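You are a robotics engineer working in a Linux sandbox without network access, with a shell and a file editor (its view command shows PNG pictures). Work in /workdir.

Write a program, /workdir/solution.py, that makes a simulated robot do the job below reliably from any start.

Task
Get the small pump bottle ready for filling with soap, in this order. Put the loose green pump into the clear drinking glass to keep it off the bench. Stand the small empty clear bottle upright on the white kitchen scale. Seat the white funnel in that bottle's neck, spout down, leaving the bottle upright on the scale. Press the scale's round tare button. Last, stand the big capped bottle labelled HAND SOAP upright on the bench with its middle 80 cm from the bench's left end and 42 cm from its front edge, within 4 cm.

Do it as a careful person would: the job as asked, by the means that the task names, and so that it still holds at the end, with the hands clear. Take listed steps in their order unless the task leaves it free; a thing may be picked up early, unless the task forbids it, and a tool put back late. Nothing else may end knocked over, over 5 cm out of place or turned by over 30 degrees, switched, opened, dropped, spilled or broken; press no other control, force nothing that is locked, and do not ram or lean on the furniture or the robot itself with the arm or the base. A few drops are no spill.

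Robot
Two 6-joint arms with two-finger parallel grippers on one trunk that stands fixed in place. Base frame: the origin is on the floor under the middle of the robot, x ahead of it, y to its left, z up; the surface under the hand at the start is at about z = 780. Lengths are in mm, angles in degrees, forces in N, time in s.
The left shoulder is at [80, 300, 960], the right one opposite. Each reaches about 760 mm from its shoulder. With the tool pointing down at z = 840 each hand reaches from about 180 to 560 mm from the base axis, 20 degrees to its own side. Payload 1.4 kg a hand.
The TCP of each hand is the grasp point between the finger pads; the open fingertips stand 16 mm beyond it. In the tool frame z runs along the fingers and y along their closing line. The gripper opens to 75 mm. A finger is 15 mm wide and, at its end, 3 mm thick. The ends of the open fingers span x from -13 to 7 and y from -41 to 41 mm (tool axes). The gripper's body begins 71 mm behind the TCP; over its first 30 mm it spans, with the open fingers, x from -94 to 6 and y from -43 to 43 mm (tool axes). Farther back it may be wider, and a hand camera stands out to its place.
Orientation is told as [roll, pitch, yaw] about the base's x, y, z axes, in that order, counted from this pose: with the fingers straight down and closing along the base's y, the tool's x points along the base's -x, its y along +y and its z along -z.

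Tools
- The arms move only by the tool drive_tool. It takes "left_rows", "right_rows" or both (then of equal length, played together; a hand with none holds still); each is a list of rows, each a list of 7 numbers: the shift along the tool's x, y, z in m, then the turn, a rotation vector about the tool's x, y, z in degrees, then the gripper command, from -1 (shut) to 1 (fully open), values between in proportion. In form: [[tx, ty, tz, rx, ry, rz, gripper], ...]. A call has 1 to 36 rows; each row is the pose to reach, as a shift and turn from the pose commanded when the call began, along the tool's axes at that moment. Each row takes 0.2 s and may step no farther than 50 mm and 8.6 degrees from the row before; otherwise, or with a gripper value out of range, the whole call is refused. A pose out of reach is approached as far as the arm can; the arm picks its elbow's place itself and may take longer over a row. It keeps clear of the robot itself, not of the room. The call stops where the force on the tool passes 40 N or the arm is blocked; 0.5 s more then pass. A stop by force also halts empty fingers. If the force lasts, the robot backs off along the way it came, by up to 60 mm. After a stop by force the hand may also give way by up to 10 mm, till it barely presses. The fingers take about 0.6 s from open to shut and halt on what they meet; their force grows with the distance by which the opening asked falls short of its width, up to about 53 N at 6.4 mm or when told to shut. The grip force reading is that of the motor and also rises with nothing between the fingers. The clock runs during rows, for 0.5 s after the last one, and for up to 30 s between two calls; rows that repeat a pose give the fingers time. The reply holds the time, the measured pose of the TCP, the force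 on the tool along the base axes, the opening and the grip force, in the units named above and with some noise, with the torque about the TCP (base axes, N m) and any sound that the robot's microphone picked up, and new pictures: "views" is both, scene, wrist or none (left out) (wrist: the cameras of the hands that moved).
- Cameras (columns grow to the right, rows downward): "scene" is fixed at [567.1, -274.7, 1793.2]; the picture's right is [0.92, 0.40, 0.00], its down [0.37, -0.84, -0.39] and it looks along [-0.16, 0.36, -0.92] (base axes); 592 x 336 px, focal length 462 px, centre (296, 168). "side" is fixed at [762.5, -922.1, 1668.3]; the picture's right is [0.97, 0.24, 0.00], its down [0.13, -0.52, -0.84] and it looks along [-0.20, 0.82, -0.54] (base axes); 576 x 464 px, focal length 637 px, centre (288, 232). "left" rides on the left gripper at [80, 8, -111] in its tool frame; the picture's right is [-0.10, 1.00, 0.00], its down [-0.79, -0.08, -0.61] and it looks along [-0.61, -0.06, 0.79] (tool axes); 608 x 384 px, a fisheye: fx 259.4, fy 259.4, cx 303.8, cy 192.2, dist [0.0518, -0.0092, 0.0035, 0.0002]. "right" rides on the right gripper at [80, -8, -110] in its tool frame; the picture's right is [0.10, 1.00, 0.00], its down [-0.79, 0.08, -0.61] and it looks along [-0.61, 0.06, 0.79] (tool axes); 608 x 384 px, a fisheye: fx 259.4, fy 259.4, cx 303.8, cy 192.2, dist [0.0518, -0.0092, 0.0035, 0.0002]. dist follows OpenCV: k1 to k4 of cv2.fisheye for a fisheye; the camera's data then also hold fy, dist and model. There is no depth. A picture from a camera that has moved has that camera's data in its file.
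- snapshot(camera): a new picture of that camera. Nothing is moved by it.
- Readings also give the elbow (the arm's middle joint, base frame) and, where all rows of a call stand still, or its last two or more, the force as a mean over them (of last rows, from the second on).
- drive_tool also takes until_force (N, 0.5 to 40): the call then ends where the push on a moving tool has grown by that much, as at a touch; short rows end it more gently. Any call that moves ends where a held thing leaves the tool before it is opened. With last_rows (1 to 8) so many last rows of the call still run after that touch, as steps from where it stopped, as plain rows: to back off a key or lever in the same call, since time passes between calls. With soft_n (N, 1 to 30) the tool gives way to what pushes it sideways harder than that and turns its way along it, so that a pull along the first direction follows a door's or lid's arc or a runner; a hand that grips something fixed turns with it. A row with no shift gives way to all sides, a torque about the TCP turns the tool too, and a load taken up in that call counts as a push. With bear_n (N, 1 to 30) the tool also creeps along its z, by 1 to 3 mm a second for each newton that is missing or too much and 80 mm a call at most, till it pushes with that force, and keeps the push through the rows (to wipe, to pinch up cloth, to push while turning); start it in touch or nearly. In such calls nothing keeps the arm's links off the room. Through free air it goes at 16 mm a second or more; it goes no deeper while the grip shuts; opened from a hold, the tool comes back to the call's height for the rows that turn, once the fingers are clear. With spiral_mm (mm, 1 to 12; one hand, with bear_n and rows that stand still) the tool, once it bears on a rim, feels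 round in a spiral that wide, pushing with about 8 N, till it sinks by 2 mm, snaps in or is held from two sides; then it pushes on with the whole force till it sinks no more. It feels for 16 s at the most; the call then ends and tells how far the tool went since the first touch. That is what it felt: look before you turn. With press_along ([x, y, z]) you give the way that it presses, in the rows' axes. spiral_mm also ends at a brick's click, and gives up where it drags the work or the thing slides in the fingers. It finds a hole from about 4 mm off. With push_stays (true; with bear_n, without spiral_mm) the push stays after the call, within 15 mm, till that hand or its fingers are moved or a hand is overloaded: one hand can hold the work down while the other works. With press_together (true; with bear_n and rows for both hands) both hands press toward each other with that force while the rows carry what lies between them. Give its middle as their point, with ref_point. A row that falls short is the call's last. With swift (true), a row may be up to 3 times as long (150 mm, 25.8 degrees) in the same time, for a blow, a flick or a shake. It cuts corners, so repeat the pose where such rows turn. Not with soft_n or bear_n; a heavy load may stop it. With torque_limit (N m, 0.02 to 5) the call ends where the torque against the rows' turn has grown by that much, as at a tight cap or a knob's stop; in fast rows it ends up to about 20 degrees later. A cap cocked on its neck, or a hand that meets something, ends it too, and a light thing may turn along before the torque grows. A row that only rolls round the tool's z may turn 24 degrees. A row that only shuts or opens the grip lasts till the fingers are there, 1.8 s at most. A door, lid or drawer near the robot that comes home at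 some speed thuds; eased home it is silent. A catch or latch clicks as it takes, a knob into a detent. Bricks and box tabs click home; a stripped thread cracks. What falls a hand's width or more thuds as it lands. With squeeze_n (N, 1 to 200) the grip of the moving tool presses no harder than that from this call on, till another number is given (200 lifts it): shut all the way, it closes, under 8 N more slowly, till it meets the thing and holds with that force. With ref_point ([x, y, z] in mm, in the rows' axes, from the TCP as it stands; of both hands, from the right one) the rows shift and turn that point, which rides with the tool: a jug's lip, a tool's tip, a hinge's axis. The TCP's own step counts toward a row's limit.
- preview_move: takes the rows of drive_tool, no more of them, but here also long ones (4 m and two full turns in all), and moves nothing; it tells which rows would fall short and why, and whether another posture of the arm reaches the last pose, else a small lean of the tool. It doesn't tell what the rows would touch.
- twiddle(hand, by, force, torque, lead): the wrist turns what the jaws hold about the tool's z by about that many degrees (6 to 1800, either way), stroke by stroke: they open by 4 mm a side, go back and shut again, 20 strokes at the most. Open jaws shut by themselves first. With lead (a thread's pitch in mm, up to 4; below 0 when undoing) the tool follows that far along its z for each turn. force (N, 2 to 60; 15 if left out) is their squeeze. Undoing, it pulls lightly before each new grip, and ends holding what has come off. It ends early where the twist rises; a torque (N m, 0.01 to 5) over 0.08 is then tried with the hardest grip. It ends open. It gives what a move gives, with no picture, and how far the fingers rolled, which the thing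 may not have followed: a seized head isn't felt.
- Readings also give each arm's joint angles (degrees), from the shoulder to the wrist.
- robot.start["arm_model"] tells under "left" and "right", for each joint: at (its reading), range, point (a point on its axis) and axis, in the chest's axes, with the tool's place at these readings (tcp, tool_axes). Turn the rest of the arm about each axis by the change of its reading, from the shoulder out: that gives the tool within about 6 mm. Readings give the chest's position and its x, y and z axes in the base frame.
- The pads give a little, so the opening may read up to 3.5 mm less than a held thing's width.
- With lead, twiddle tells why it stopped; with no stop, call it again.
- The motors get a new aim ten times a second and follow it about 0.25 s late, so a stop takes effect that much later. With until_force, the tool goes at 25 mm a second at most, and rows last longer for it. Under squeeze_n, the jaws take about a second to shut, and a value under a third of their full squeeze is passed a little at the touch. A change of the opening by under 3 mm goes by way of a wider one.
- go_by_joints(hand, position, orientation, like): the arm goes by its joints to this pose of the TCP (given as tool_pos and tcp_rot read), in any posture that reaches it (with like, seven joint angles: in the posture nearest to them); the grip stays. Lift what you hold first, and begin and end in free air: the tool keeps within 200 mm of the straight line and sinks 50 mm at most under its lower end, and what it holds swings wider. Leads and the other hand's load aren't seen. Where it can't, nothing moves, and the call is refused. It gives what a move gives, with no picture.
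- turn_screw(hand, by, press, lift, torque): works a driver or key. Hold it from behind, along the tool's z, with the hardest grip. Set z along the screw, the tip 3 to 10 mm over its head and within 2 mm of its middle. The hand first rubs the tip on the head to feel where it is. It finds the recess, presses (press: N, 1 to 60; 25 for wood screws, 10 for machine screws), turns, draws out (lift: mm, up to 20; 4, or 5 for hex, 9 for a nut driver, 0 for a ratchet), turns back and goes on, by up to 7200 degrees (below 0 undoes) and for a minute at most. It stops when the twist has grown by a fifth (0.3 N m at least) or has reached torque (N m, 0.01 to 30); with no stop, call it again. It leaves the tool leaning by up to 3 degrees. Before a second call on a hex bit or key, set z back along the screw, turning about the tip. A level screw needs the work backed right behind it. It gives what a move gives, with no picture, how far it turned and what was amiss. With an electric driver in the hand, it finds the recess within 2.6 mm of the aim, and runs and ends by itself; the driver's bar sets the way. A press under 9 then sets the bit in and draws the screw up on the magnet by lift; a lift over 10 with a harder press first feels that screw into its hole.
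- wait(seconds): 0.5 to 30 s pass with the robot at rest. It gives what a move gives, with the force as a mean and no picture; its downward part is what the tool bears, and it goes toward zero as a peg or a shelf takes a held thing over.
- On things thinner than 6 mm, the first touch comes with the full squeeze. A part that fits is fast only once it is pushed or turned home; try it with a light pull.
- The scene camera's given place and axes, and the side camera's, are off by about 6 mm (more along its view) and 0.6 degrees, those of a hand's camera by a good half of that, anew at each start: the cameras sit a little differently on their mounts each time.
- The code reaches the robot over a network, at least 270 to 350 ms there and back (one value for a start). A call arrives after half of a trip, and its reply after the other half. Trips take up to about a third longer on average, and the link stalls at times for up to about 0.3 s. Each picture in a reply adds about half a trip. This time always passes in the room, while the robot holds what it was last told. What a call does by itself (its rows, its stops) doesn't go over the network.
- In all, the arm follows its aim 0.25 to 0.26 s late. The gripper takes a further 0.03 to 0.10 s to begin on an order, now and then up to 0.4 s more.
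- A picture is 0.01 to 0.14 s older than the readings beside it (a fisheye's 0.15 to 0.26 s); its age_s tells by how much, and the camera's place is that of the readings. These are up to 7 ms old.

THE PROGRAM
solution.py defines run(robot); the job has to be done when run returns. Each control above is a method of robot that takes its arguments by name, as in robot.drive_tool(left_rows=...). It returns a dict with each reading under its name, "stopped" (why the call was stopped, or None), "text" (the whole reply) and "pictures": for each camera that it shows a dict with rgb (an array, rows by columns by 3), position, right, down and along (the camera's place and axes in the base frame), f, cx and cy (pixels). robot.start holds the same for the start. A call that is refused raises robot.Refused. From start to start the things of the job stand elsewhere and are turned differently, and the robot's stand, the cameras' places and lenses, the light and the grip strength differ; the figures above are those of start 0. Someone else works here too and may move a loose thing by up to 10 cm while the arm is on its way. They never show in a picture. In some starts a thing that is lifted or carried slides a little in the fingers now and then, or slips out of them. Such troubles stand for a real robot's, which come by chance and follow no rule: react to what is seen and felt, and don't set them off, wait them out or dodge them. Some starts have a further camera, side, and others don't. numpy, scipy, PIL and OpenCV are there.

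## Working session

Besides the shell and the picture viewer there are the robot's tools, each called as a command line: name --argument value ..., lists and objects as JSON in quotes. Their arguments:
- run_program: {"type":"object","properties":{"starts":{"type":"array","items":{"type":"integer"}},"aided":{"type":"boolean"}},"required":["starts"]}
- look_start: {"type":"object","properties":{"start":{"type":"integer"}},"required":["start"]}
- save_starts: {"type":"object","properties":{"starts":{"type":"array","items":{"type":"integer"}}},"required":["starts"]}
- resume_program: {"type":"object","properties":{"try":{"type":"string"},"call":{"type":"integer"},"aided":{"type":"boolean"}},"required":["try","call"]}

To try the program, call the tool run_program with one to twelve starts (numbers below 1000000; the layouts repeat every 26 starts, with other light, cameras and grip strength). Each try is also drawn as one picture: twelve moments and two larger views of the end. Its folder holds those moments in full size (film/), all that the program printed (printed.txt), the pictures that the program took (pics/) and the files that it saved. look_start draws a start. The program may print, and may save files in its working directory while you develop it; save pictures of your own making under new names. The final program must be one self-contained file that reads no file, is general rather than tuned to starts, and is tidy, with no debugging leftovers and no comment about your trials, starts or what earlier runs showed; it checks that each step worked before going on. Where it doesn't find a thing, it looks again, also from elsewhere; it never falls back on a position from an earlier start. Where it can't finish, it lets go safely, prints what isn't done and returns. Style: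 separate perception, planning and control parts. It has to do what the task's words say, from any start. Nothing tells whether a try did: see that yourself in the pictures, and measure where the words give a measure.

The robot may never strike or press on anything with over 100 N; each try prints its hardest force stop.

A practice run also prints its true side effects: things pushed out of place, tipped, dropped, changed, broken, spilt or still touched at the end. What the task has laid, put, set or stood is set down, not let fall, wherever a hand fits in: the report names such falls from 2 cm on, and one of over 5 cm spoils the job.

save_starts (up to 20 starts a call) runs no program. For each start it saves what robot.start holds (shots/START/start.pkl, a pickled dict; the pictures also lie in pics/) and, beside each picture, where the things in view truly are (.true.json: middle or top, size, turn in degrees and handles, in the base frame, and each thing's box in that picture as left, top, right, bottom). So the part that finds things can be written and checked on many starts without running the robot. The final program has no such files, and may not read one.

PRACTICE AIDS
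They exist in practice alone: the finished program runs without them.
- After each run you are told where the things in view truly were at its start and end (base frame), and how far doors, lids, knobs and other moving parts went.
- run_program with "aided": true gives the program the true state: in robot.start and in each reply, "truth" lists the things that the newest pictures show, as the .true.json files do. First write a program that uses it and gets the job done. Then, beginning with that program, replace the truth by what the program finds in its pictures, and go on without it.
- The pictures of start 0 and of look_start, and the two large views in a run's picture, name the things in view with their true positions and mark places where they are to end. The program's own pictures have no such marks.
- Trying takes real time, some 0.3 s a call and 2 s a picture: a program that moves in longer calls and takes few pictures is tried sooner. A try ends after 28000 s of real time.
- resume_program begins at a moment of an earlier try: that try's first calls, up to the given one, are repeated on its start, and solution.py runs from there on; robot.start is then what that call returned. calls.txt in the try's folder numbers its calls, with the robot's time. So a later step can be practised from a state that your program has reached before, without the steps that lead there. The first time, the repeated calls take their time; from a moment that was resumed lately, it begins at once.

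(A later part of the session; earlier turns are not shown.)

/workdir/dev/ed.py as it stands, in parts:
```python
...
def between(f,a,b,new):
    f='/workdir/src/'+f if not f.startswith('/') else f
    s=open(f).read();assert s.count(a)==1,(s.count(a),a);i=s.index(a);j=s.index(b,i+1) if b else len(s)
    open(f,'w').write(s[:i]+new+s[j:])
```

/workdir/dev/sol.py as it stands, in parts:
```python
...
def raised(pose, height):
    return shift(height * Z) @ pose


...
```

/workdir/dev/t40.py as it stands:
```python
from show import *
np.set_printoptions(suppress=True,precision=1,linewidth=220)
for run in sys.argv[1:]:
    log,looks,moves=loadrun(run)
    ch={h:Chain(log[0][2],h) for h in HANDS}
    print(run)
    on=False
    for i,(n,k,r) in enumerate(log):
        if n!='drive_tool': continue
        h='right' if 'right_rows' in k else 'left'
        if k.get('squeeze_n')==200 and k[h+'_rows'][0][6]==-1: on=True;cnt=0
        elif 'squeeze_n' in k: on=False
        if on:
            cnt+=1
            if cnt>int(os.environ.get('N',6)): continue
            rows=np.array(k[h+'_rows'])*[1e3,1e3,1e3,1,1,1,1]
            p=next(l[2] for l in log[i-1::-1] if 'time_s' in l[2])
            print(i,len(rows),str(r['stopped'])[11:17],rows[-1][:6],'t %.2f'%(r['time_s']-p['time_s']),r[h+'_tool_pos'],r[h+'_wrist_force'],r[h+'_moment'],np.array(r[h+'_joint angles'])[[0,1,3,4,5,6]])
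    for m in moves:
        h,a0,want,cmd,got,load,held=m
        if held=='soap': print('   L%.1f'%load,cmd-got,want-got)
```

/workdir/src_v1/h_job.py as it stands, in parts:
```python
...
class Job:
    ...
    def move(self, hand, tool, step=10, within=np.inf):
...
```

```bash
cd /workdir/dev; cat > e.py <<'EOF'
from ed import *
between('h_job.py','        clicked = False\n','        self.pilot.move(hand, raised(tool, 50))\n','''        for depth in range(2, 27, 4):
            self.pilot.move(hand, raised(tool, -depth), 3)
            if clicked := "click" in arm.reply["text"]:
                self.pilot.move(hand, raised(tool, -depth - 7), 3)
                break
''')
EOF
python e.py; python build.py hook.py; export OMP_NUM_THREADS=1; N=5 python t40.py 020_start20 020_start17 020_start0 020_start3 020_start5 020_start18; cat ../src/c_shapes.py
```

```text
020_start20
114 2  [0. 0. 0. 0. 0. 0.] t 1.90 [780.2, -80.7, 973.8] [-2.1, -1.0, 1.1] [0.05, 0.13, 0.01] [ 17.1  67.5  46.1 -23.5  89.5  -4.4]
116 36  [ 16.2 -96.3 -90.6   8.5   0.9   0.1] t 9.00 [725.5, -200.2, 972.0] [1.2, 0.2, 2.6] [-0.1, 0.33, 0.02] [  8.7  46.9  86.2 -43.   89.4  -4.6]
   L0.0 [-0.1  1.   0.8 -0.8 -0.  -0. ] [ 0.1  0.2  0.4 -0.4  0.1  0.1]
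020_start17
146 2  [0. 0. 0. 0. 0. 0.] t 2.30 [760.3, -25.6, 955.3] [-4.6, -1.5, 0.7] [-0.06, 0.11, -0.03] [ 21.   68.9  43.9 -19.   88.3   0.1]
148 36  [  14.8  -88.7 -114.4    7.8   -0.8    0.3] t 9.20 [689.3, -151.5, 953.6] [-0.5, -0.2, 2.0] [-0.1, 0.3, -0.02] [ 12.8  43.2  94.9 -45.2  88.   -0.3]
   L0.0 [-0.2  1.2  0.5 -0.8 -0.   0. ] [ 0.   0.4  0.1 -0.4  0.2  0.2]
020_start0
150 2  [0. 0. 0. 0. 0. 0.] t 1.70 [694.5, 138.8, 951.1] [-2.0, 0.3, -0.7] [-0.01, -0.04, 0.04] [14.  52.3 51.1 21.  89.8  3.4]
152 36  [  31.7 -145.2  -14.8   11.5   -0.7    7. ] t 8.80 [633.2, 3.8, 951.7] [3.0, -1.9, 3.8] [0.28, 0.4, 0.02] [26.9 47.7 60.4 14.6 89.4  3.7]
   L0.0 [-0.2  0.7  0.6 -1.   0.   0. ] [ 0.   0.4  0.2 -0.6 -0.1  0.1]
020_start3
117 2  [0. 0. 0. 0. 0. 0.] t 2.30 [722.9, 12.4, 962.2] [-5.4, -2.6, 0.1] [-0.01, 0.04, -0.03] [ 24.9  61.8  53.  -17.4  87.6  -4.3]
119 36  [ 27.8 -84.7 -89.1   7.6   2.5   0.2] t 8.90 [681.7, -102.3, 961.1] [-5.4, -1.8, 3.2] [0.01, 0.16, 0.06] [ 17.5  42.1  88.8 -32.2  87.9  -5.7]
   L0.0 [-0.2  1.1  0.5 -0.3  0.1  0. ] [-0.   0.4  0.2  0.1 -0.   0.3]
020_start5
114 2  [0. 0. 0. 0. 0. 0.] t 2.60 [660.7, -37.4, 965.9] [-1.2, -0.8, 0.3] [-0.01, 0.08, 0.03] [23.4 50.3 52.9 18.9 89.1 -0.8]
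116 36  [ 65.4 -63.1 -93.6   5.9   5.4   4.1] t 8.90 [581.8, -140.4, 965.0] [-3.1, -1.4, 2.0] [0.01, 0.2, 0.0] [16.8 25.7 89.9 11.7 89.2 -0.7]
   L0.0 [-0.   1.1  0.3 -0.6  0.3 -0.1] [ 0.2  0.5 -0.1 -0.3  0.2 -0. ]
020_start18
114 2  [0. 0. 0. 0. 0. 0.] t 2.20 [689.8, -62.3, 960.8] [-0.8, -0.9, 1.3] [-0.02, 0.04, 0.02] [20.7 52.4 53.4 12.1 89.3 -3.8]
116 36  [ 58.5 -99.2 -83.    8.5   0.8   4.4] t 8.90 [635.4, -191.8, 959.4] [-2.3, -0.3, 3.5] [0.01, 0.31, 0.02] [10.6 30.4 91.2 -3.8 88.8 -4.1]
   L0.0 [-0.   1.2  0.2 -0.3  0.3 -0.2] [ 0.2  0.5 -0.2  0.   0.4 -0. ]
# ======================================================================================
# The things' shapes, and the outlines by which they show in a picture
# ======================================================================================

DARKER, LIGHTER, DARK_LINE, LIGHT_LINE, ANY_EDGE, GREY_EDGE, GREEN_EDGE, RIM = range(8)


@dataclass
class Outline:
    """Points on a thing, the ways along and out of its outline there, and how each one looks."""
    points: np.ndarray
    along: np.ndarray
    outward: np.ndarray
    cues: np.ndarray

    @staticmethod
    def level(points, outward, cue):
        outward = np.broadcast_to(outward, np.shape(points))
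        return Outline(np.asarray(points), np.cross(Z, outward), outward, np.full(len(points), cue))

    @staticmethod
    def ring(radius, centre, cue):
        return Outline.level(radius * circle(96) + centre, circle(96), cue)

    @staticmethod
    def line(first, last, outward, cue, step=2.0):
        points = spaced(first, last, step)[1:-1]
        along, outward = (np.tile(way, (len(points), 1)) for way in (unit(points[1] - points[0]), outward))
        return Outline(points, along, outward, np.full(len(points), cue))

    @staticmethod
    def rectangle(half, corner, centre, cue, step):
        inner = np.r_[np.subtract(half, corner), 0]
        parts = [Outline.line(centre + way * (inner + corner) - np.cross(Z, way) * inner,
                              centre + way * (inner + corner) + np.cross(Z, way) * inner, way, cue, step)
                 for way in (X, Y, -X, -Y)]
        if corner:
            ways = place(turn(7.5 * Z), circle(24))
            parts.append(Outline.level(centre + np.sign(ways) * inner + corner * ways, ways, cue))
        return Outline.joined(parts)

    @staticmethod
    def joined(parts):
        return Outline(*(np.concatenate(column) for column in zip(*(vars(part).values() for part in parts))))

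    def only(self, which):
        return Outline(*(column[which] for column in vars(self).values()))

    def outline(self, eye):
        """A mark looks the same from anywhere."""
        return self


class Lathe:
    """A round solid from (height, radius) rows; a third column is the radius along y of an oval."""

    def __init__(self, profile, cue=None, opaque=False, pose=np.eye(4), outlined_below=np.inf):
        profile = np.array(profile, float)
        self.heights, self.radii = profile[:, 0], profile[:, 1:].max(axis=1)
        self.cue, self.opaque, self.pose, self.outlined_below = cue, opaque, pose, outlined_below
        corners = np.vstack([self.heights[0] * Z, profile[:, [1, -1, 0]], self.heights[-1] * Z])
        rings = np.vstack([spaced(a, b, 2.5)[:-1] for a, b in itertools.pairwise(corners)] + [corners[-1]])
        mesh = place(pose, rings[:, None] * (circle(60) + Z))
        following = np.roll(mesh, -1, axis=1)
        self.normals = unit(np.cross(following[1:] - mesh[:-1], mesh[1:] - following[:-1]))
        self.ring_edges = (mesh[1:-1] + following[1:-1]) / 2
        self.side_edges = (following[:-1] + following[1:]) / 2
        self.surface = mesh[::3, ::4].reshape(-1, 3)

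    def outline(self, eye):
        """The mesh edges between a face turned toward the eye and one turned away from it."""
        parts = []
        for points, first, second in ((self.ring_edges, self.normals[:-1], self.normals[1:]),
                                      (self.side_edges, self.normals, np.roll(self.normals, -1, axis=1))):
            sight = eye - points
            a, b = (first * sight).sum(axis=-1), (second * sight).sum(axis=-1)
            edge = (a * b < 0) & (points[..., 2] < self.outlined_below)
            outward = unit(first[edge] * abs(b[edge, None]) + second[edge] * abs(a[edge, None]))
            parts.append(Outline(points[edge], unit(np.cross(outward, sight[edge])), outward,
                                 np.full(edge.sum(), self.cue)))
        return Outline.joined(parts)

    def distance(self, points):
        """How far points are from the solid; below zero inside it."""
        points = place(inverse(self.pose), points)
        height = points[..., 2]
        out = length(points[..., :2]) - np.interp(height, self.heights, self.radii)
        over = np.maximum(self.heights[0] - height, height - self.heights[-1])
        return np.where((out > 0) & (over > 0), np.hypot(out, over), np.maximum(out, over))


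class Block:
    """A box-shaped solid."""
    cue, opaque = None, False

    def __init__(self, low, high):
        self.low, self.high = np.array(low, float), np.array(high, float)
        self.surface = lattice(*zip(low, high))

    def distance(self, points):
        out = np.maximum(self.low - points, points - self.high)
        return length(np.maximum(out, 0)) + np.minimum(out.max(axis=-1), 0)


class Rim:
    """The edge of an opaque thing's opening."""

    def __init__(self, radius, height):
        self.ring, self.centre = Outline.ring(radius, height * Z, RIM), height * Z

    def outline(self, eye):
        """From below only the near arc shows; from barely above, the far one outshines it."""
        elevation = unit(eye - self.centre)[2]
        near = ((eye - self.ring.points) * self.ring.outward).sum(axis=1) > 0
        return self.ring if elevation > 0.06 else self.ring.only(near == (elevation < 0))


@dataclass
class Shape:
    solids: list
    marks: list = field(default_factory=list)

    def outline(self, eye):
        parts = self.marks + [solid for solid in self.solids if solid.cue is not None]
        return Outline.joined([part.outline(eye) for part in parts])

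    def distance(self, points):
        return np.min([solid.distance(points) for solid in self.solids], axis=0)

    def surface(self):
        return np.vstack([solid.surface for solid in self.solids])

    def foot(self):
        return self.surface()[:, 2].min() * Z

    def middle(self):
        heights = self.surface()[:, 2]
        return (heights.min() + heights.max()) / 2 * Z

    def resting(self, attitude):
        """The pose, turned so, that has the middle over the origin and the lowest point level with it."""
        pose = attitude @ shift(-self.middle())
        return raised(pose, -place(pose, self.surface())[:, 2].min())

    def hides(self, points, eye):
        """Which of the points lie behind an opaque part, seen from the eye."""
        hidden = np.zeros(len(points), bool)
        ways = unit(eye - points)
        for solid in self.solids:
            if solid.opaque:
                centre = solid.surface.mean(axis=0)
                reach = length(solid.surface - centre).max()
                steps = ((centre - points) * ways).sum(axis=1)[:, None] + np.linspace(-reach, reach, 25)
                samples = points[:, None] + ways[:, None] * np.maximum(steps, 0)[..., None]
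                hidden |= (solid.distance(samples) < -1.5).any(axis=1)
        return hidden


SCALE_TOP = 18.0
PAN = np.array([18.0, 0.0, SCALE_TOP])
DISPLAY = np.array([-86.0, 0.0, SCALE_TOP])
BUTTON = np.array([-86.0, -55.0, 21.0])
GLASS_FLOOR, GLASS_TOP = 15.0, 92.0
BOTTLE_TOP, FUNNEL_TOP, SOAP_TOP = 128.0, 72.0, 177.0
PUMP_TIP = -118.5

SHAPES = {
    "front": Shape([], [Outline.line(500 * Y, -500 * Y, -X, ANY_EDGE, 15)]),
    "end": Shape([], [Outline.line(0 * X, 400 * X, Y, ANY_EDGE, 10)]),
    "scale": Shape([Block((-110, -85, 0), (110, 85, SCALE_TOP))],
                   [Outline.rectangle((110, 85), 20, SCALE_TOP * Z, DARKER, 6),
                    Outline.rectangle((12, 30), 0, DISPLAY, LIGHTER, 4),
                    Outline.ring(9, BUTTON - Z, LIGHTER)]),
    "glass": Shape([Lathe([(0, 36), (GLASS_TOP, 39.5)])], [Outline.ring(38.5, 91 * Z, DARK_LINE)]),
    "bottle": Shape([Lathe([(0, 21, 16), (4, 24.5, 19.5), (92, 24.3, 19.2), (100, 20.5, 17), (108, 14, 13.5),
                            (114, 12, 12), (BOTTLE_TOP, 11.6, 11.6)], GREY_EDGE)]),
    "funnel": Shape([Lathe([(0, 5.3), (30, 6.4), (60, 30.5), (FUNNEL_TOP, 32.4)], ANY_EDGE, opaque=True,
                           outlined_below=70)],
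                    [Rim(31.6, FUNNEL_TOP)]),
    "soap": Shape([Lathe([(161, 16.3), (SOAP_TOP, 16.3)], ANY_EDGE, opaque=True),
                   Lathe([(0, 29), (5, 33), (122, 33), (135, 26.5), (152, 15), (161, 15)], GREY_EDGE, opaque=True)]),
    "pump": Shape([Lathe([(-8, 13.8), (4.5, 14), (6.5, 11.5)], GREEN_EDGE, opaque=True),
                   Lathe([(24, 5.8), (31, 6.8), (34, 9), (36.5, 9), (38.5, 6)], GREEN_EDGE, opaque=True),
                   Lathe([(4, 4), (29.5, 3.2)], GREEN_EDGE, opaque=True, pose=shift(37.5 * Z) @ turn(101 * Y)),
                   Lathe([(PUMP_TIP, 2), (-36, 2), (-25, 5), (24, 5)])]),
}


def gripper_shape(hand):
    """The open gripper's edges that a hand's own camera sees against the room."""
    marks = [Outline.line(*np.array(ends) * (1, 1 if hand == "right" else -1, 1), Z, LIGHTER)
             for ends in ([(6, -22, -63), (6, -7, -63)], [(6, 0, -73), (6, 17, -73)])]
    for side in (1, -1):
        inner = (np.array([(-9, 0.65, 16), (-19, 0.6, 4), (-45, -0.1, -42)]) + FULL_OPENING / 2 * Y) * (1, side, 1)
        outer = (np.array([(6, 3.9, 8), (6, 8.4, -13.5), (6, 22.9, -48)]) + FULL_OPENING / 2 * Y) * (1, side, 1)
        marks += [Outline.line(a, b, -side * Y, LIGHTER) for a, b in itertools.pairwise(inner)]
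        marks += [Outline.line(a, b, side * Y, LIGHTER) for a, b in itertools.pairwise(outer)]
    return Shape([], marks)


def disc(radius, *heights):
    return np.vstack([circle(count) * radius * share + height * Z
                      for height in heights for count, share in ((3, 0.45), (8, 1))])


@dataclass
class Patch:
    """Points on or around a thing that should show a tint, and how much that counts."""
    tint: str
    points: np.ndarray
    weight: float = 1.0


@dataclass
class Look:
    """One way in which a thing rests: its tints, its pose, and the turns and steps to seek it in."""
    patches: list
    rest: np.ndarray = field(default_factory=lambda: np.eye(4))
    turns: tuple = (0,)
    grid: float = 4.0


def lying(name, tilt, patches, spin=0):
    return Look(patches, SHAPES[name].resting(turn(tilt * X) @ turn(spin * Z)), range(0, 360, 10))


FRONT_LOOK = Look([Patch("wood", lattice((15, 35), spaced(-400, 400, 40), [0])),
                   Patch("not wood", lattice((-15, -35), spaced(-400, 400, 40), [0]))], turns=range(-70, 71))
END_LOOK = Look([Patch("wood", lattice(spaced(20, 200, 30), (-15, -40, -80), [0])),
                 Patch("not wood", lattice(spaced(20, 200, 30), (15, 40, 80, 160), [0]))])
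PUMP_PATCHES = [Patch("green", [(0, 0, 0)]), Patch("green", lattice((-8, 8), [0], (-4, 2))),
                Patch("green", [(0, 0, 30), (10, 0, 35), (20, 0, 33)]),
                Patch("not green", [(0, 0, -17), (-22, 0, 0), (-18, 0, 25), (0, 0, 48), (22, 0, 0), (18, 0, 18)])]
BOTTLE_BODY = disc(12, 20, 60, 100)
BOTTLE_PATCHES = [Patch("busy", BOTTLE_BODY), Patch("changed", BOTTLE_BODY, 0.8),
                  Patch("grey", BOTTLE_BODY, 0.6), Patch("not white", BOTTLE_BODY, 0.6)]

# The things in the order in which they are sought, each with its usual look first.
LOOKS = {
    "scale": [Look([Patch("white", disc(72, SCALE_TOP)), Patch("white", lattice((-92, 92), (-72, 72), [SCALE_TOP])),
                    Patch("not white", Outline.rectangle((122, 97), 0, SCALE_TOP * Z, DARKER, 40).points, 0.8)],
                   turns=range(0, 360, 4), grid=6)],
    "soap": [Look([Patch("greenish", disc(25, 105)), Patch("white", disc(9, SOAP_TOP), 0.7)]),
             lying("soap", 90, [Patch("greenish", disc(22, 15, 60, 110)), Patch("grey", disc(9, 169), 0.7)])],
    "pump": [lying("pump", 87, PUMP_PATCHES, spin) for spin in (196, -16)],
    "funnel": [Look([Patch("busy", 31 * circle(12) + FUNNEL_TOP * Z), Patch("grey", disc(22, FUNNEL_TOP), 0.75),
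                     Patch("not white", 38 * circle(12) + FUNNEL_TOP * Z, 0.75)]),
               lying("funnel", 67, [Patch("changed", np.vstack([disc(18, 58), disc(2, 10, 30)]), 0.85),
                                    Patch("grey", disc(18, 58), 0.75)])],
    "glass": [Look([Patch("busy", 38 * circle(12) + GLASS_TOP * Z), Patch("not grey", disc(24, GLASS_TOP), 0.5)])],
    "bottle": [Look(BOTTLE_PATCHES + [Patch("not busy", 48 * circle(16) + 55 * Z, 0.7)], turns=range(0, 180, 45)),
               lying("bottle", 90, BOTTLE_PATCHES)],
}
```

View /workdir/runs/020_start3/film.png

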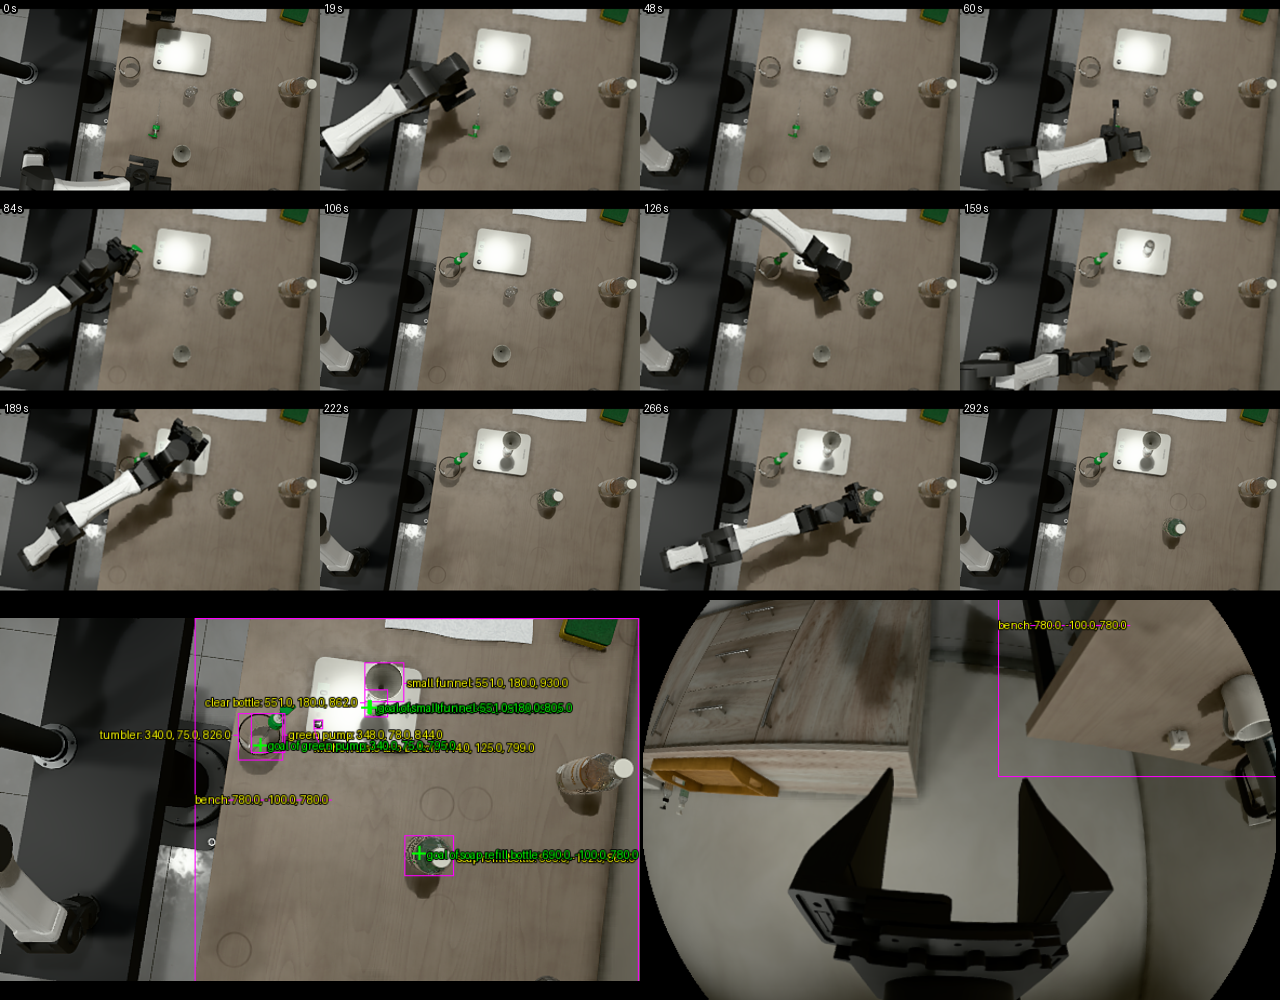

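run_program --starts '[23,24,25,27,28,30,32,33,34,35,36,37]' --aided true

```text
start 23: the program ran to its end; ended at 177 s after 78 calls; force stops 0; side effects: funnel tipped; picture: runs/021_start23/film.png
truly, at the start (base frame, mm): green pump middle [470.0, 65.0, 794.0], turned 0.0 degrees; tumbler middle [321.0, 157.0, 826.0], turned 142.0 degrees; clear bottle middle [597.0, 179.0, 844.0], turned -117.0 degrees; kitchen scale pan top [548.0, 330.0, 798.0], turned -90.0 degrees; small funnel middle [647.0, -41.0, 816.0], turned -50.0 degrees; kitchen scale tare button middle [444.0, 275.0, 799.0], slid to -0.0 (shut 0.0, open 2.0); soap refill bottle middle [765.0, 186.0, 868.0], turned -6.0 degrees; bench top [780.0, 50.0, 780.0], turned -90.0 degrees; kitchen scale middle [530.0, 330.0, 789.0], turned -90.0 degrees; mug middle [620.0, -290.0, 827.0], turned -115.0 degrees; mug middle [600.0, -440.0, 827.0], turned -75.0 degrees; green pump head middle [465.0, -20.0, 792.0], slid to -0.0 (shut 0.0, open 11.0); refill bottle cap middle [765.0, 186.0, 950.0], turned -6.0 degrees; night light middle [612.0, -616.0, 800.0], turned 110.0 degrees; kettle switch middle [753.0, -537.0, 818.0], turned to 0.0 degrees (shut 0.0, open 14.0); teaspoon middle [810.0, -280.0, 787.0], turned -6.0 degrees
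truly, at the end (base frame, mm): green pump middle [319.0, 149.0, 844.0], turned -7.0 degrees; tumbler middle [321.0, 157.0, 826.0], turned 142.0 degrees; clear bottle middle [551.0, 330.0, 862.0], turned -101.0 degrees; kitchen scale pan top [548.0, 330.0, 798.0], turned -90.0 degrees; small funnel middle [704.0, -111.0, 799.0], turned -15.0 degrees; kitchen scale tare button middle [444.0, 275.0, 799.0], slid to -0.0 (shut 0.0, open 2.0); soap refill bottle middle [765.0, 186.0, 868.0], turned -6.0 degrees; bench top [780.0, 50.0, 780.0], turned -90.0 degrees
truly, parts that move: kitchen scale tare button slides from 0 (shut) to 2 (open) mm: -0 at the start, -0 to -0 on the way, -0 at the end; green pump head slides from 0 (shut) to 11 (open) mm: -0 at the start, -0 to -0 on the way, -0 at the end; kettle switch turns from 0 (shut) to 14 (open) degrees: 0 at the start, 0 to 0 on the way, 0 at the end; kettle lid turns from 0 (shut) to 82 (open) degrees: -0 at the start, -0 to -0 on the way, -0 at the end
Trouble: the funnel is not where it was
Trouble: no hand can take the funnel where it is
Trouble: no hand can take the funnel where it is
Trouble: no hand can take the funnel where it is
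Trouble: no hand can take the funnel where it is
Trouble: no hand can take the funnel where it is
Trouble: no hand can take the funnel where it is
Trouble: no hand can take the funnel where it is
Trouble: no hand can take the funnel where it is
Not done: seat the funnel in the bottle
Not done: press the tare button
Not done: stand the soap bottle at its place
79 calls; cpu 21; ['63', '68', '71', '72', '73', '74', '75', '76', '77']

start 24: the program ran to its end; ended at 303 s after 132 calls; force stops 0; side effects: none; picture: runs/021_start24/film.png
truly, at the start (base frame, mm): green pump middle [470.0, -135.0, 794.0], turned 0.0 degrees; tumbler middle [390.0, -79.0, 826.0], turned -111.0 degrees; clear bottle middle [610.0, -40.0, 844.0], turned -45.0 degrees; kitchen scale pan top [548.0, 130.0, 798.0], turned -90.0 degrees; small funnel middle [614.0, -225.0, 816.0], turned 30.0 degrees; kitchen scale tare button middle [444.0, 75.0, 799.0], slid to -0.0 (shut 0.0, open 2.0); soap refill bottle middle [750.0, -49.0, 868.0], turned 70.0 degrees; bench top [780.0, -150.0, 780.0], turned -90.0 degrees; green pump head middle [465.0, -220.0, 792.0], slid to -0.0 (shut 0.0, open 11.0); kitchen scale middle [530.0, 130.0, 789.0], turned -90.0 degrees; mug middle [620.0, -490.0, 827.0], turned -115.0 degrees; face cloth middle [701.0, 449.0, 783.0], its own corners [[538.0, 599.0, 783.0], [551.0, 297.0, 783.0], [855.0, 305.0, 783.0], [841.0, 607.0, 783.0]], 100% lying open; mug middle [600.0, -640.0, 827.0], turned -75.0 degrees; refill bottle cap middle [750.0, -49.0, 950.0], turned 70.0 degrees
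truly, at the end (base frame, mm): green pump middle [397.0, -77.0, 844.0], turned 43.0 degrees; tumbler middle [390.0, -79.0, 826.0], turned -111.0 degrees; clear bottle middle [547.0, 130.0, 862.0], turned -31.0 degrees; kitchen scale pan top [548.0, 130.0, 798.0], turned -90.0 degrees; small funnel middle [547.0, 130.0, 930.0], turned 14.0 degrees; kitchen scale tare button middle [444.0, 75.0, 799.0], slid to -0.0 (shut 0.0, open 2.0); soap refill bottle middle [687.0, -144.0, 868.0], turned 65.0 degrees; bench top [780.0, -150.0, 780.0], turned -90.0 degrees
truly, parts that move: kitchen scale tare button slides from 0 (shut) to 2 (open) mm: -0 at the start, -0 to 2 on the way, -0 at the end; green pump head slides from 0 (shut) to 11 (open) mm: -0 at the start, -0 to -0 on the way, -0 at the end
Trouble: the funnel is not where it was
133 calls; cpu 30; ['63']

start 25: the program ran to its end; ended at 343 s after 149 calls; force stops 0; side effects: none; picture: runs/021_start25/film.png
truly, at the start (base frame, mm): green pump middle [428.0, 307.0, 794.0], turned 45.0 degrees; tumbler middle [331.0, 253.0, 826.0], turned -58.0 degrees; clear bottle middle [456.0, 465.0, 844.0], turned 64.0 degrees; kitchen scale pan top [296.0, 550.0, 798.0], turned -45.0 degrees; small funnel middle [635.0, 287.0, 816.0], turned 95.0 degrees; kitchen scale tare button middle [261.0, 438.0, 799.0], slid to -0.0 (shut 0.0, open 2.0); soap refill bottle middle [568.0, 573.0, 868.0], turned 111.0 degrees; bench top [658.0, 516.0, 780.0], turned -45.0 degrees; green pump head middle [485.0, 244.0, 792.0], slid to -0.0 (shut 0.0, open 11.0); kitchen scale middle [283.0, 537.0, 789.0], turned -45.0 degrees; refill bottle cap middle [568.0, 573.0, 950.0], turned 111.0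 degrees; mug middle [785.0, 163.0, 827.0], turned -70.0 degrees
truly, at the end (base frame, mm): green pump middle [340.0, 245.0, 843.0], turned 119.0 degrees; tumbler middle [334.0, 241.0, 826.0], turned -41.0 degrees; clear bottle middle [456.0, 465.0, 844.0], turned 64.0 degrees; kitchen scale pan top [296.0, 550.0, 798.0], turned -45.0 degrees; small funnel middle [635.0, 287.0, 816.0], turned 95.0 degrees; kitchen scale tare button middle [261.0, 438.0, 799.0], slid to -0.0 (shut 0.0, open 2.0); soap refill bottle middle [568.0, 573.0, 868.0], turned 111.0 degrees; bench top [658.0, 516.0, 780.0], turned -45.0 degrees; kitchen scale middle [283.0, 537.0, 789.0], turned -45.0 degrees; green pump head middle [390.0, 266.0, 909.0], slid to -0.0 (shut 0.0, open 11.0)
truly, parts that move: kitchen scale tare button slides from 0 (shut) to 2 (open) mm: -0 at the start, -0 to -0 on the way, -0 at the end; green pump head slides from 0 (shut) to 11 (open) mm: -0 at the start, -0 to -0 on the way, -0 at the end
Trouble: the pump cannot be set down as it is held
Trouble: the pump was not found
Trouble: the pump was not found
Not done: put the pump into the glass
Not done: stand the clear bottle on the scale
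Not done: seat the funnel in the bottle
Not done: press the tare button
Not done: stand the soap bottle at its place
150 calls; cpu 48; ['27', '90', '148']

start 27: the program ran to its end; ended at 294 s after 128 calls; force stops 0; side effects: none; picture: runs/021_start27/film.png
truly, at the start (base frame, mm): green pump middle [520.0, -185.0, 794.0], turned 0.0 degrees; tumbler middle [398.0, -40.0, 826.0], turned 173.0 degrees; clear bottle middle [659.0, -69.0, 844.0], turned 59.0 degrees; kitchen scale pan top [598.0, 80.0, 798.0], turned -90.0 degrees; small funnel middle [756.0, -225.0, 816.0], turned -72.0 degrees; kitchen scale tare button middle [494.0, 25.0, 799.0], slid to -0.0 (shut 0.0, open 2.0); soap refill bottle middle [791.0, -68.0, 868.0], turned 119.0 degrees; bench top [830.0, -200.0, 780.0], turned -90.0 degrees; green pump head middle [515.0, -270.0, 792.0], slid to -0.0 (shut 0.0, open 11.0); kitchen scale middle [580.0, 80.0, 789.0], turned -90.0 degrees; mug middle [670.0, -540.0, 827.0], turned -115.0 degrees; face cloth middle [751.0, 399.0, 783.0], its own corners [[588.0, 549.0, 783.0], [601.0, 247.0, 783.0], [905.0, 255.0, 783.0], [891.0, 557.0, 783.0]], 100% lying open
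truly, at the end (base frame, mm): green pump middle [403.0, -35.0, 844.0], turned 24.0 degrees; tumbler middle [398.0, -40.0, 826.0], turned 173.0 degrees; clear bottle middle [600.0, 86.0, 862.0], turned 103.0 degrees; kitchen scale pan top [598.0, 80.0, 798.0], turned -90.0 degrees; small funnel middle [600.0, 86.0, 930.0], turned -73.0 degrees; kitchen scale tare button middle [494.0, 25.0, 799.0], slid to -0.0 (shut 0.0, open 2.0); soap refill bottle middle [745.0, -205.0, 868.0], turned 105.0 degrees; bench top [830.0, -200.0, 780.0], turned -90.0 degrees
truly, parts that move: kitchen scale tare button slides from 0 (shut) to 2 (open) mm: -0 at the start, -0 to 2 on the way, -0 at the end; green pump head slides from 0 (shut) to 11 (open) mm: -0 at the start, -0 to -0 on the way, -0 at the end
129 calls; cpu 27; []

start 28: the program ran to its end; ended at 275 s after 119 calls; force stops 0; side effects: none; picture: runs/021_start28/film.png
truly, at the start (base frame, mm): green pump middle [420.0, 15.0, 794.0], turned 0.0 degrees; tumbler middle [303.0, 159.0, 826.0], turned -103.0 degrees; clear bottle middle [532.0, 119.0, 844.0], turned -146.0 degrees; kitchen scale pan top [498.0, 280.0, 798.0], turned -90.0 degrees; small funnel middle [618.0, -121.0, 816.0], turned -138.0 degrees; kitchen scale tare button middle [394.0, 225.0, 799.0], slid to -0.0 (shut 0.0, open 2.0); soap refill bottle middle [681.0, 105.0, 868.0], turned -118.0 degrees; bench top [730.0, 0.0, 780.0], turned -90.0 degrees; kitchen scale middle [480.0, 280.0, 789.0], turned -90.0 degrees; mug middle [570.0, -340.0, 827.0], turned -115.0 degrees; mug middle [550.0, -490.0, 827.0], turned -75.0 degrees; green pump head middle [415.0, -70.0, 792.0], slid to -0.0 (shut 0.0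, open 11.0); refill bottle cap middle [681.0, 105.0, 950.0], turned -118.0 degrees; teaspoon middle [760.0, -330.0, 787.0], turned -6.0 degrees; face cloth middle [651.0, 599.0, 783.0], its own corners [[488.0, 749.0, 783.0], [501.0, 447.0, 783.0], [805.0, 455.0, 783.0], [791.0, 757.0, 783.0]], 100% lying open; night light middle [562.0, -666.0, 800.0], turned 110.0 degrees
truly, at the end (base frame, mm): green pump middle [304.0, 152.0, 844.0], turned -53.0 degrees; tumbler middle [303.0, 159.0, 826.0], turned -103.0 degrees; clear bottle middle [499.0, 280.0, 862.0], turned -128.0 degrees; kitchen scale pan top [498.0, 280.0, 798.0], turned -90.0 degrees; small funnel middle [499.0, 280.0, 930.0], turned -104.0 degrees; kitchen scale tare button middle [394.0, 225.0, 799.0], slid to -0.0 (shut 0.0, open 2.0); soap refill bottle middle [644.0, -3.0, 868.0], turned -131.0 degrees; bench top [730.0, 0.0, 780.0], turned -90.0 degrees
truly, parts that move: kitchen scale tare button slides from 0 (shut) to 2 (open) mm: -0 at the start, -0 to 2 on the way, -0 at the end; green pump head slides from 0 (shut) to 11 (open) mm: -0 at the start, -0 to -0 on the way, -0 at the end; kettle switch turns from 0 (shut) to 14 (open) degrees: 0 at the start, 0 to 0 on the way, 0 at the end
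120 calls; cpu 24; []

start 30: the program ran to its end; ended at 305 s after 129 calls; force stops 0; side effects: none; picture: runs/021_start30/film.png
truly, at the start (base frame, mm): green pump middle [420.0, -185.0, 794.0], turned 0.0 degrees; tumbler middle [317.0, -100.0, 826.0], turned 98.0 degrees; clear bottle middle [565.0, -63.0, 844.0], turned -125.0 degrees; kitchen scale pan top [498.0, 80.0, 798.0], turned -90.0 degrees; small funnel middle [571.0, -225.0, 816.0], turned 84.0 degrees; kitchen scale tare button middle [394.0, 25.0, 799.0], slid to -0.0 (shut 0.0, open 2.0); soap refill bottle middle [714.0, -79.0, 868.0], turned -130.0 degrees; bench top [730.0, -200.0, 780.0], turned -90.0 degrees; green pump head middle [415.0, -270.0, 792.0], slid to -0.0 (shut 0.0, open 11.0); kitchen scale middle [480.0, 80.0, 789.0], turned -90.0 degrees; face cloth middle [651.0, 399.0, 783.0], its own corners [[488.0, 549.0, 783.0], [501.0, 247.0, 783.0], [805.0, 255.0, 783.0], [791.0, 557.0, 783.0]], 100% lying open; mug middle [570.0, -540.0, 827.0], turned -115.0 degrees; refill bottle cap middle [714.0, -79.0, 950.0], turned -130.0 degrees; mug middle [550.0, -690.0, 827.0], turned -75.0 degrees
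truly, at the end (base frame, mm): green pump middle [324.0, -97.0, 844.0], turned 125.0 degrees; tumbler middle [317.0, -100.0, 826.0], turned 98.0 degrees; clear bottle middle [503.0, 79.0, 862.0], turned -115.0 degrees; kitchen scale pan top [498.0, 80.0, 798.0], turned -90.0 degrees; small funnel middle [503.0, 79.0, 930.0], turned 116.0 degrees; kitchen scale tare button middle [394.0, 25.0, 799.0], slid to -0.0 (shut 0.0, open 2.0); soap refill bottle middle [642.0, -196.0, 868.0], turned -140.0 degrees; bench top [730.0, -200.0, 780.0], turned -90.0 degrees
truly, parts that move: kitchen scale tare button slides from 0 (shut) to 2 (open) mm: -0 at the start, -0 to 2 on the way, -0 at the end; green pump head slides from 0 (shut) to 11 (open) mm: -0 at the start, -0 to -0 on the way, -0 at the end
130 calls; cpu 30; []

start 32: the program ran to its end; ended at 358 s after 156 calls; force stops 0; side effects: none; picture: runs/021_start32/film.png
truly, at the start (base frame, mm): green pump middle [470.0, -185.0, 794.0], turned 0.0 degrees; tumbler middle [374.0, -152.0, 826.0], turned 149.0 degrees; clear bottle middle [592.0, -66.0, 844.0], turned 113.0 degrees; kitchen scale pan top [548.0, 80.0, 798.0], turned -90.0 degrees; small funnel middle [653.0, -219.0, 816.0], turned -130.0 degrees; kitchen scale tare button middle [444.0, 25.0, 799.0], slid to -0.0 (shut 0.0, open 2.0); soap refill bottle middle [733.0, -63.0, 868.0], turned -78.0 degrees; bench top [780.0, -200.0, 780.0], turned -90.0 degrees; green pump head middle [465.0, -270.0, 792.0], slid to -0.0 (shut 0.0, open 11.0); kitchen scale middle [530.0, 80.0, 789.0], turned -90.0 degrees; mug middle [620.0, -540.0, 827.0], turned -115.0 degrees; face cloth middle [701.0, 399.0, 783.0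], its own corners [[538.0, 549.0, 783.0], [551.0, 247.0, 783.0], [855.0, 255.0, 783.0], [841.0, 557.0, 783.0]], 100% lying open; refill bottle cap middle [733.0, -63.0, 950.0], turned -78.0 degrees; mug middle [600.0, -690.0, 827.0], turned -75.0 degrees
truly, at the end (base frame, mm): green pump middle [381.0, -151.0, 844.0], turned 55.0 degrees; tumbler middle [374.0, -152.0, 826.0], turned 149.0 degrees; clear bottle middle [544.0, 77.0, 862.0], turned -58.0 degrees; kitchen scale pan top [548.0, 80.0, 798.0], turned -90.0 degrees; small funnel middle [544.0, 77.0, 930.0], turned -98.0 degrees; kitchen scale tare button middle [444.0, 25.0, 799.0], slid to -0.0 (shut 0.0, open 2.0); soap refill bottle middle [694.0, -198.0, 868.0], turned -91.0 degrees; bench top [780.0, -200.0, 780.0], turned -90.0 degrees
truly, parts that move: kitchen scale tare button slides from 0 (shut) to 2 (open) mm: -0 at the start, -0 to 2 on the way, -0 at the end; green pump head slides from 0 (shut) to 11 (open) mm: -0 at the start, -0 to -0 on the way, -0 at the end
157 calls; cpu 46; []

start 33: the program ran to its end; ended at 304 s after 130 calls; force stops 0; side effects: none; picture: runs/021_start33/film.png
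truly, at the start (base frame, mm): green pump middle [470.0, -135.0, 794.0], turned 0.0 degrees; tumbler middle [378.0, -98.0, 826.0], turned 38.0 degrees; clear bottle middle [589.0, -25.0, 844.0], turned -169.0 degrees; kitchen scale pan top [548.0, 130.0, 798.0], turned -90.0 degrees; small funnel middle [662.0, -267.0, 816.0], turned 143.0 degrees; kitchen scale tare button middle [444.0, 75.0, 799.0], slid to -0.0 (shut 0.0, open 2.0); soap refill bottle middle [762.0, -11.0, 868.0], turned 110.0 degrees; bench top [780.0, -150.0, 780.0], turned -90.0 degrees; green pump head middle [465.0, -220.0, 792.0], slid to -0.0 (shut 0.0, open 11.0); kitchen scale middle [530.0, 130.0, 789.0], turned -90.0 degrees; mug middle [620.0, -490.0, 827.0], turned -115.0 degrees; face cloth middle [701.0, 449.0, 783.0], its own corners [[538.0, 599.0, 783.0], [551.0, 297.0, 783.0], [855.0, 305.0, 783.0], [841.0, 607.0, 783.0]], 100% lying open; mug middle [600.0, -640.0, 827.0], turned -75.0 degrees
truly, at the end (base frame, mm): green pump middle [438.0, -29.0, 844.0], turned 112.0 degrees; tumbler middle [430.0, -29.0, 826.0], turned 31.0 degrees; clear bottle middle [548.0, 133.0, 862.0], turned 131.0 degrees; kitchen scale pan top [548.0, 130.0, 798.0], turned -90.0 degrees; small funnel middle [548.0, 133.0, 930.0], turned 166.0 degrees; kitchen scale tare button middle [444.0, 75.0, 799.0], slid to -0.0 (shut 0.0, open 2.0); soap refill bottle middle [691.0, -142.0, 868.0], turned 102.0 degrees
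truly, parts that move: kitchen scale tare button slides from 0 (shut) to 2 (open) mm: -0 at the start, -0 to 2 on the way, -0 at the end; green pump head slides from 0 (shut) to 11 (open) mm: -0 at the start, -0 to -0 on the way, -0 at the end
131 calls; cpu 31; []

start 34: the program ran to its end; ended at 292 s after 124 calls; force stops 0; side effects: none; picture: runs/021_start34/film.png
truly, at the start (base frame, mm): green pump middle [520.0, -135.0, 794.0], turned 0.0 degrees; tumbler middle [400.0, -87.0, 826.0], turned 53.0 degrees; clear bottle middle [659.0, -27.0, 844.0], turned 68.0 degrees; kitchen scale pan top [598.0, 130.0, 798.0], turned -90.0 degrees; small funnel middle [717.0, -238.0, 816.0], turned 54.0 degrees; kitchen scale tare button middle [494.0, 75.0, 799.0], slid to -0.0 (shut 0.0, open 2.0); soap refill bottle middle [788.0, -32.0, 868.0], turned 6.0 degrees; bench top [830.0, -150.0, 780.0], turned -90.0 degrees; green pump head middle [515.0, -220.0, 792.0], slid to -0.0 (shut 0.0, open 11.0); kitchen scale middle [580.0, 130.0, 789.0], turned -90.0 degrees; mug middle [670.0, -490.0, 827.0], turned -115.0 degrees; face cloth middle [751.0, 449.0, 783.0], its own corners [[588.0, 599.0, 783.0], [601.0, 297.0, 783.0], [905.0, 305.0, 783.0], [891.0, 607.0, 783.0]], 100% lying open; mug middle [650.0, -640.0, 827.0], turned -75.0 degrees
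truly, at the end (base frame, mm): green pump middle [408.0, -86.0, 844.0], turned 44.0 degrees; tumbler middle [400.0, -87.0, 826.0], turned 53.0 degrees; clear bottle middle [588.0, 123.0, 862.0], turned 41.0 degrees; kitchen scale pan top [598.0, 130.0, 798.0], turned -90.0 degrees; small funnel middle [588.0, 123.0, 930.0], turned 87.0 degrees; kitchen scale tare button middle [494.0, 75.0, 799.0], slid to -0.0 (shut 0.0, open 2.0); soap refill bottle middle [739.0, -144.0, 868.0], turned 31.0 degrees; bench top [830.0, -150.0, 780.0], turned -90.0 degrees
truly, parts that move: kitchen scale tare button slides from 0 (shut) to 2 (open) mm: -0 at the start, -0 to 2 on the way, -0 at the end; green pump head slides from 0 (shut) to 11 (open) mm: -0 at the start, -0 to -0 on the way, -0 at the end
125 calls; cpu 29; []

start 35: the program ran to its end; ended at 306 s after 137 calls; force stops 0; side effects: none; picture: runs/021_start35/film.png
truly, at the start (base frame, mm): green pump middle [420.0, -185.0, 794.0], turned 0.0 degrees; tumbler middle [318.0, -143.0, 826.0], turned 124.0 degrees; clear bottle middle [547.0, -65.0, 844.0], turned 134.0 degrees; kitchen scale pan top [498.0, 80.0, 798.0], turned -90.0 degrees; small funnel middle [657.0, -269.0, 816.0], turned 78.0 degrees; kitchen scale tare button middle [394.0, 25.0, 799.0], slid to -0.0 (shut 0.0, open 2.0); soap refill bottle middle [697.0, -62.0, 868.0], turned 74.0 degrees; bench top [730.0, -200.0, 780.0], turned -90.0 degrees; green pump head middle [415.0, -270.0, 792.0], slid to -0.0 (shut 0.0, open 11.0); kitchen scale middle [480.0, 80.0, 789.0], turned -90.0 degrees; face cloth middle [651.0, 399.0, 783.0], its own corners [[488.0, 549.0, 783.0], [501.0, 247.0, 783.0],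 [805.0, 255.0, 783.0], [791.0, 557.0, 783.0]], 100% lying open; mug middle [570.0, -540.0, 827.0], turned -115.0 degrees; refill bottle cap middle [697.0, -62.0, 950.0], turned 74.0 degrees; mug middle [550.0, -690.0, 827.0], turned -75.0 degrees
truly, at the end (base frame, mm): green pump middle [325.0, -139.0, 844.0], turned 126.0 degrees; tumbler middle [318.0, -143.0, 826.0], turned 124.0 degrees; clear bottle middle [495.0, 82.0, 862.0], turned 146.0 degrees; kitchen scale pan top [498.0, 80.0, 798.0], turned -90.0 degrees; small funnel middle [495.0, 82.0, 930.0], turned 118.0 degrees; kitchen scale tare button middle [394.0, 25.0, 799.0], slid to -0.0 (shut 0.0, open 2.0); soap refill bottle middle [643.0, -189.0, 868.0], turned 64.0 degrees; bench top [730.0, -200.0, 780.0], turned -90.0 degrees
truly, parts that move: kitchen scale tare button slides from 0 (shut) to 2 (open) mm: -0 at the start, -0 to 2 on the way, -0 at the end; green pump head slides from 0 (shut) to 11 (open) mm: -0 at the start, -0 to -0 on the way, -0 at the end
Trouble: stopped in row 12 (right hand): the held thing left the tool; the commanded pose is now the measured one
138 calls; cpu 27; ['113']

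start 36: the program ran to its end; ended at 284 s after 125 calls; force stops 0; side effects: none; picture: runs/021_start36/film.png
truly, at the start (base frame, mm): green pump middle [272.0, -393.0, 794.0], turned -45.0 degrees; tumbler middle [240.0, -214.0, 826.0], turned -102.0 degrees; clear bottle middle [453.0, -417.0, 844.0], turned -109.0 degrees; kitchen scale pan top [515.0, -260.0, 798.0], turned -135.0 degrees; small funnel middle [272.0, -540.0, 816.0], turned 121.0 degrees; kitchen scale tare button middle [402.0, -226.0, 799.0], slid to -0.0 (shut 0.0, open 2.0); soap refill bottle middle [536.0, -520.0, 868.0], turned -37.0 degrees; bench top [481.0, -622.0, 780.0], turned -135.0 degrees; kitchen scale middle [502.0, -247.0, 789.0], turned -135.0 degrees; green pump head middle [209.0, -449.0, 792.0], slid to -0.0 (shut 0.0, open 11.0); refill bottle cap middle [536.0, -520.0, 950.0], turned -37.0 degrees
truly, at the end (base frame, mm): green pump middle [234.0, -208.0, 844.0], turned 89.0 degrees; tumbler middle [240.0, -214.0, 826.0], turned -102.0 degrees; clear bottle middle [518.0, -258.0, 862.0], turned -88.0 degrees; kitchen scale pan top [515.0, -260.0, 798.0], turned -135.0 degrees; small funnel middle [518.0, -258.0, 930.0], turned -158.0 degrees; kitchen scale tare button middle [402.0, -226.0, 799.0], slid to -0.0 (shut 0.0, open 2.0); soap refill bottle middle [421.0, -559.0, 868.0], turned -46.0 degrees; bench top [481.0, -622.0, 780.0], turned -135.0 degrees; mug middle [127.0, -750.0, 827.0], turned -160.0 degrees; refill bottle cap middle [421.0, -559.0, 950.0], turned -46.0 degrees; mug middle [7.0, -841.0, 827.0], turned -120.0 degrees; green pump head middle [240.0, -153.0, 909.0], slid to -0.0 (shut 0.0, open 11.0)
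truly, parts that move: kitchen scale tare button slides from 0 (shut) to 2 (open) mm: -0 at the start, -0 to 2 on the way, -0 at the end; green pump head slides from 0 (shut) to 11 (open) mm: -0 at the start, -0 to -0 on the way, -0 at the end
126 calls; cpu 33; []

start 37: the program ran to its end; ended at 287 s after 121 calls; force stops 0; side effects: none; picture: runs/021_start37/film.png
truly, at the start (base frame, mm): green pump middle [470.0, -185.0, 794.0], turned 0.0 degrees; tumbler middle [375.0, -105.0, 826.0], turned -120.0 degrees; clear bottle middle [585.0, -88.0, 844.0], turned 82.0 degrees; kitchen scale pan top [548.0, 80.0, 798.0], turned -90.0 degrees; small funnel middle [666.0, -196.0, 816.0], turned -145.0 degrees; kitchen scale tare button middle [444.0, 25.0, 799.0], slid to -0.0 (shut 0.0, open 2.0); soap refill bottle middle [747.0, -89.0, 868.0], turned -30.0 degrees; bench top [780.0, -200.0, 780.0], turned -90.0 degrees; green pump head middle [465.0, -270.0, 792.0], slid to -0.0 (shut 0.0, open 11.0); kitchen scale middle [530.0, 80.0, 789.0], turned -90.0 degrees; mug middle [620.0, -540.0, 827.0], turned -115.0 degrees; face cloth middle [701.0, 399.0, 783.0], its own corners [[538.0, 549.0, 783.0], [551.0, 247.0, 783.0], [855.0, 255.0, 783.0], [841.0, 557.0, 783.0]], 100% lying open; refill bottle cap middle [747.0, -89.0, 950.0], turned -30.0 degrees; mug middle [600.0, -690.0, 827.0], turned -75.0 degrees
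truly, at the end (base frame, mm): green pump middle [381.0, -102.0, 844.0], turned 32.0 degrees; tumbler middle [375.0, -105.0, 826.0], turned -120.0 degrees; clear bottle middle [547.0, 81.0, 862.0], turned 68.0 degrees; kitchen scale pan top [548.0, 80.0, 798.0], turned -90.0 degrees; small funnel middle [547.0, 81.0, 930.0], turned -117.0 degrees; kitchen scale tare button middle [444.0, 25.0, 799.0], slid to -0.0 (shut 0.0, open 2.0); soap refill bottle middle [692.0, -191.0, 868.0], turned -39.0 degrees; bench top [780.0, -200.0, 780.0], turned -90.0 degrees
truly, parts that move: kitchen scale tare button slides from 0 (shut) to 2 (open) mm: -0 at the start, -0 to 2 on the way, -0 at the end; green pump head slides from 0 (shut) to 11 (open) mm: -0 at the start, -0 to -0 on the way, -0 at the end
122 calls; cpu 25; []
```

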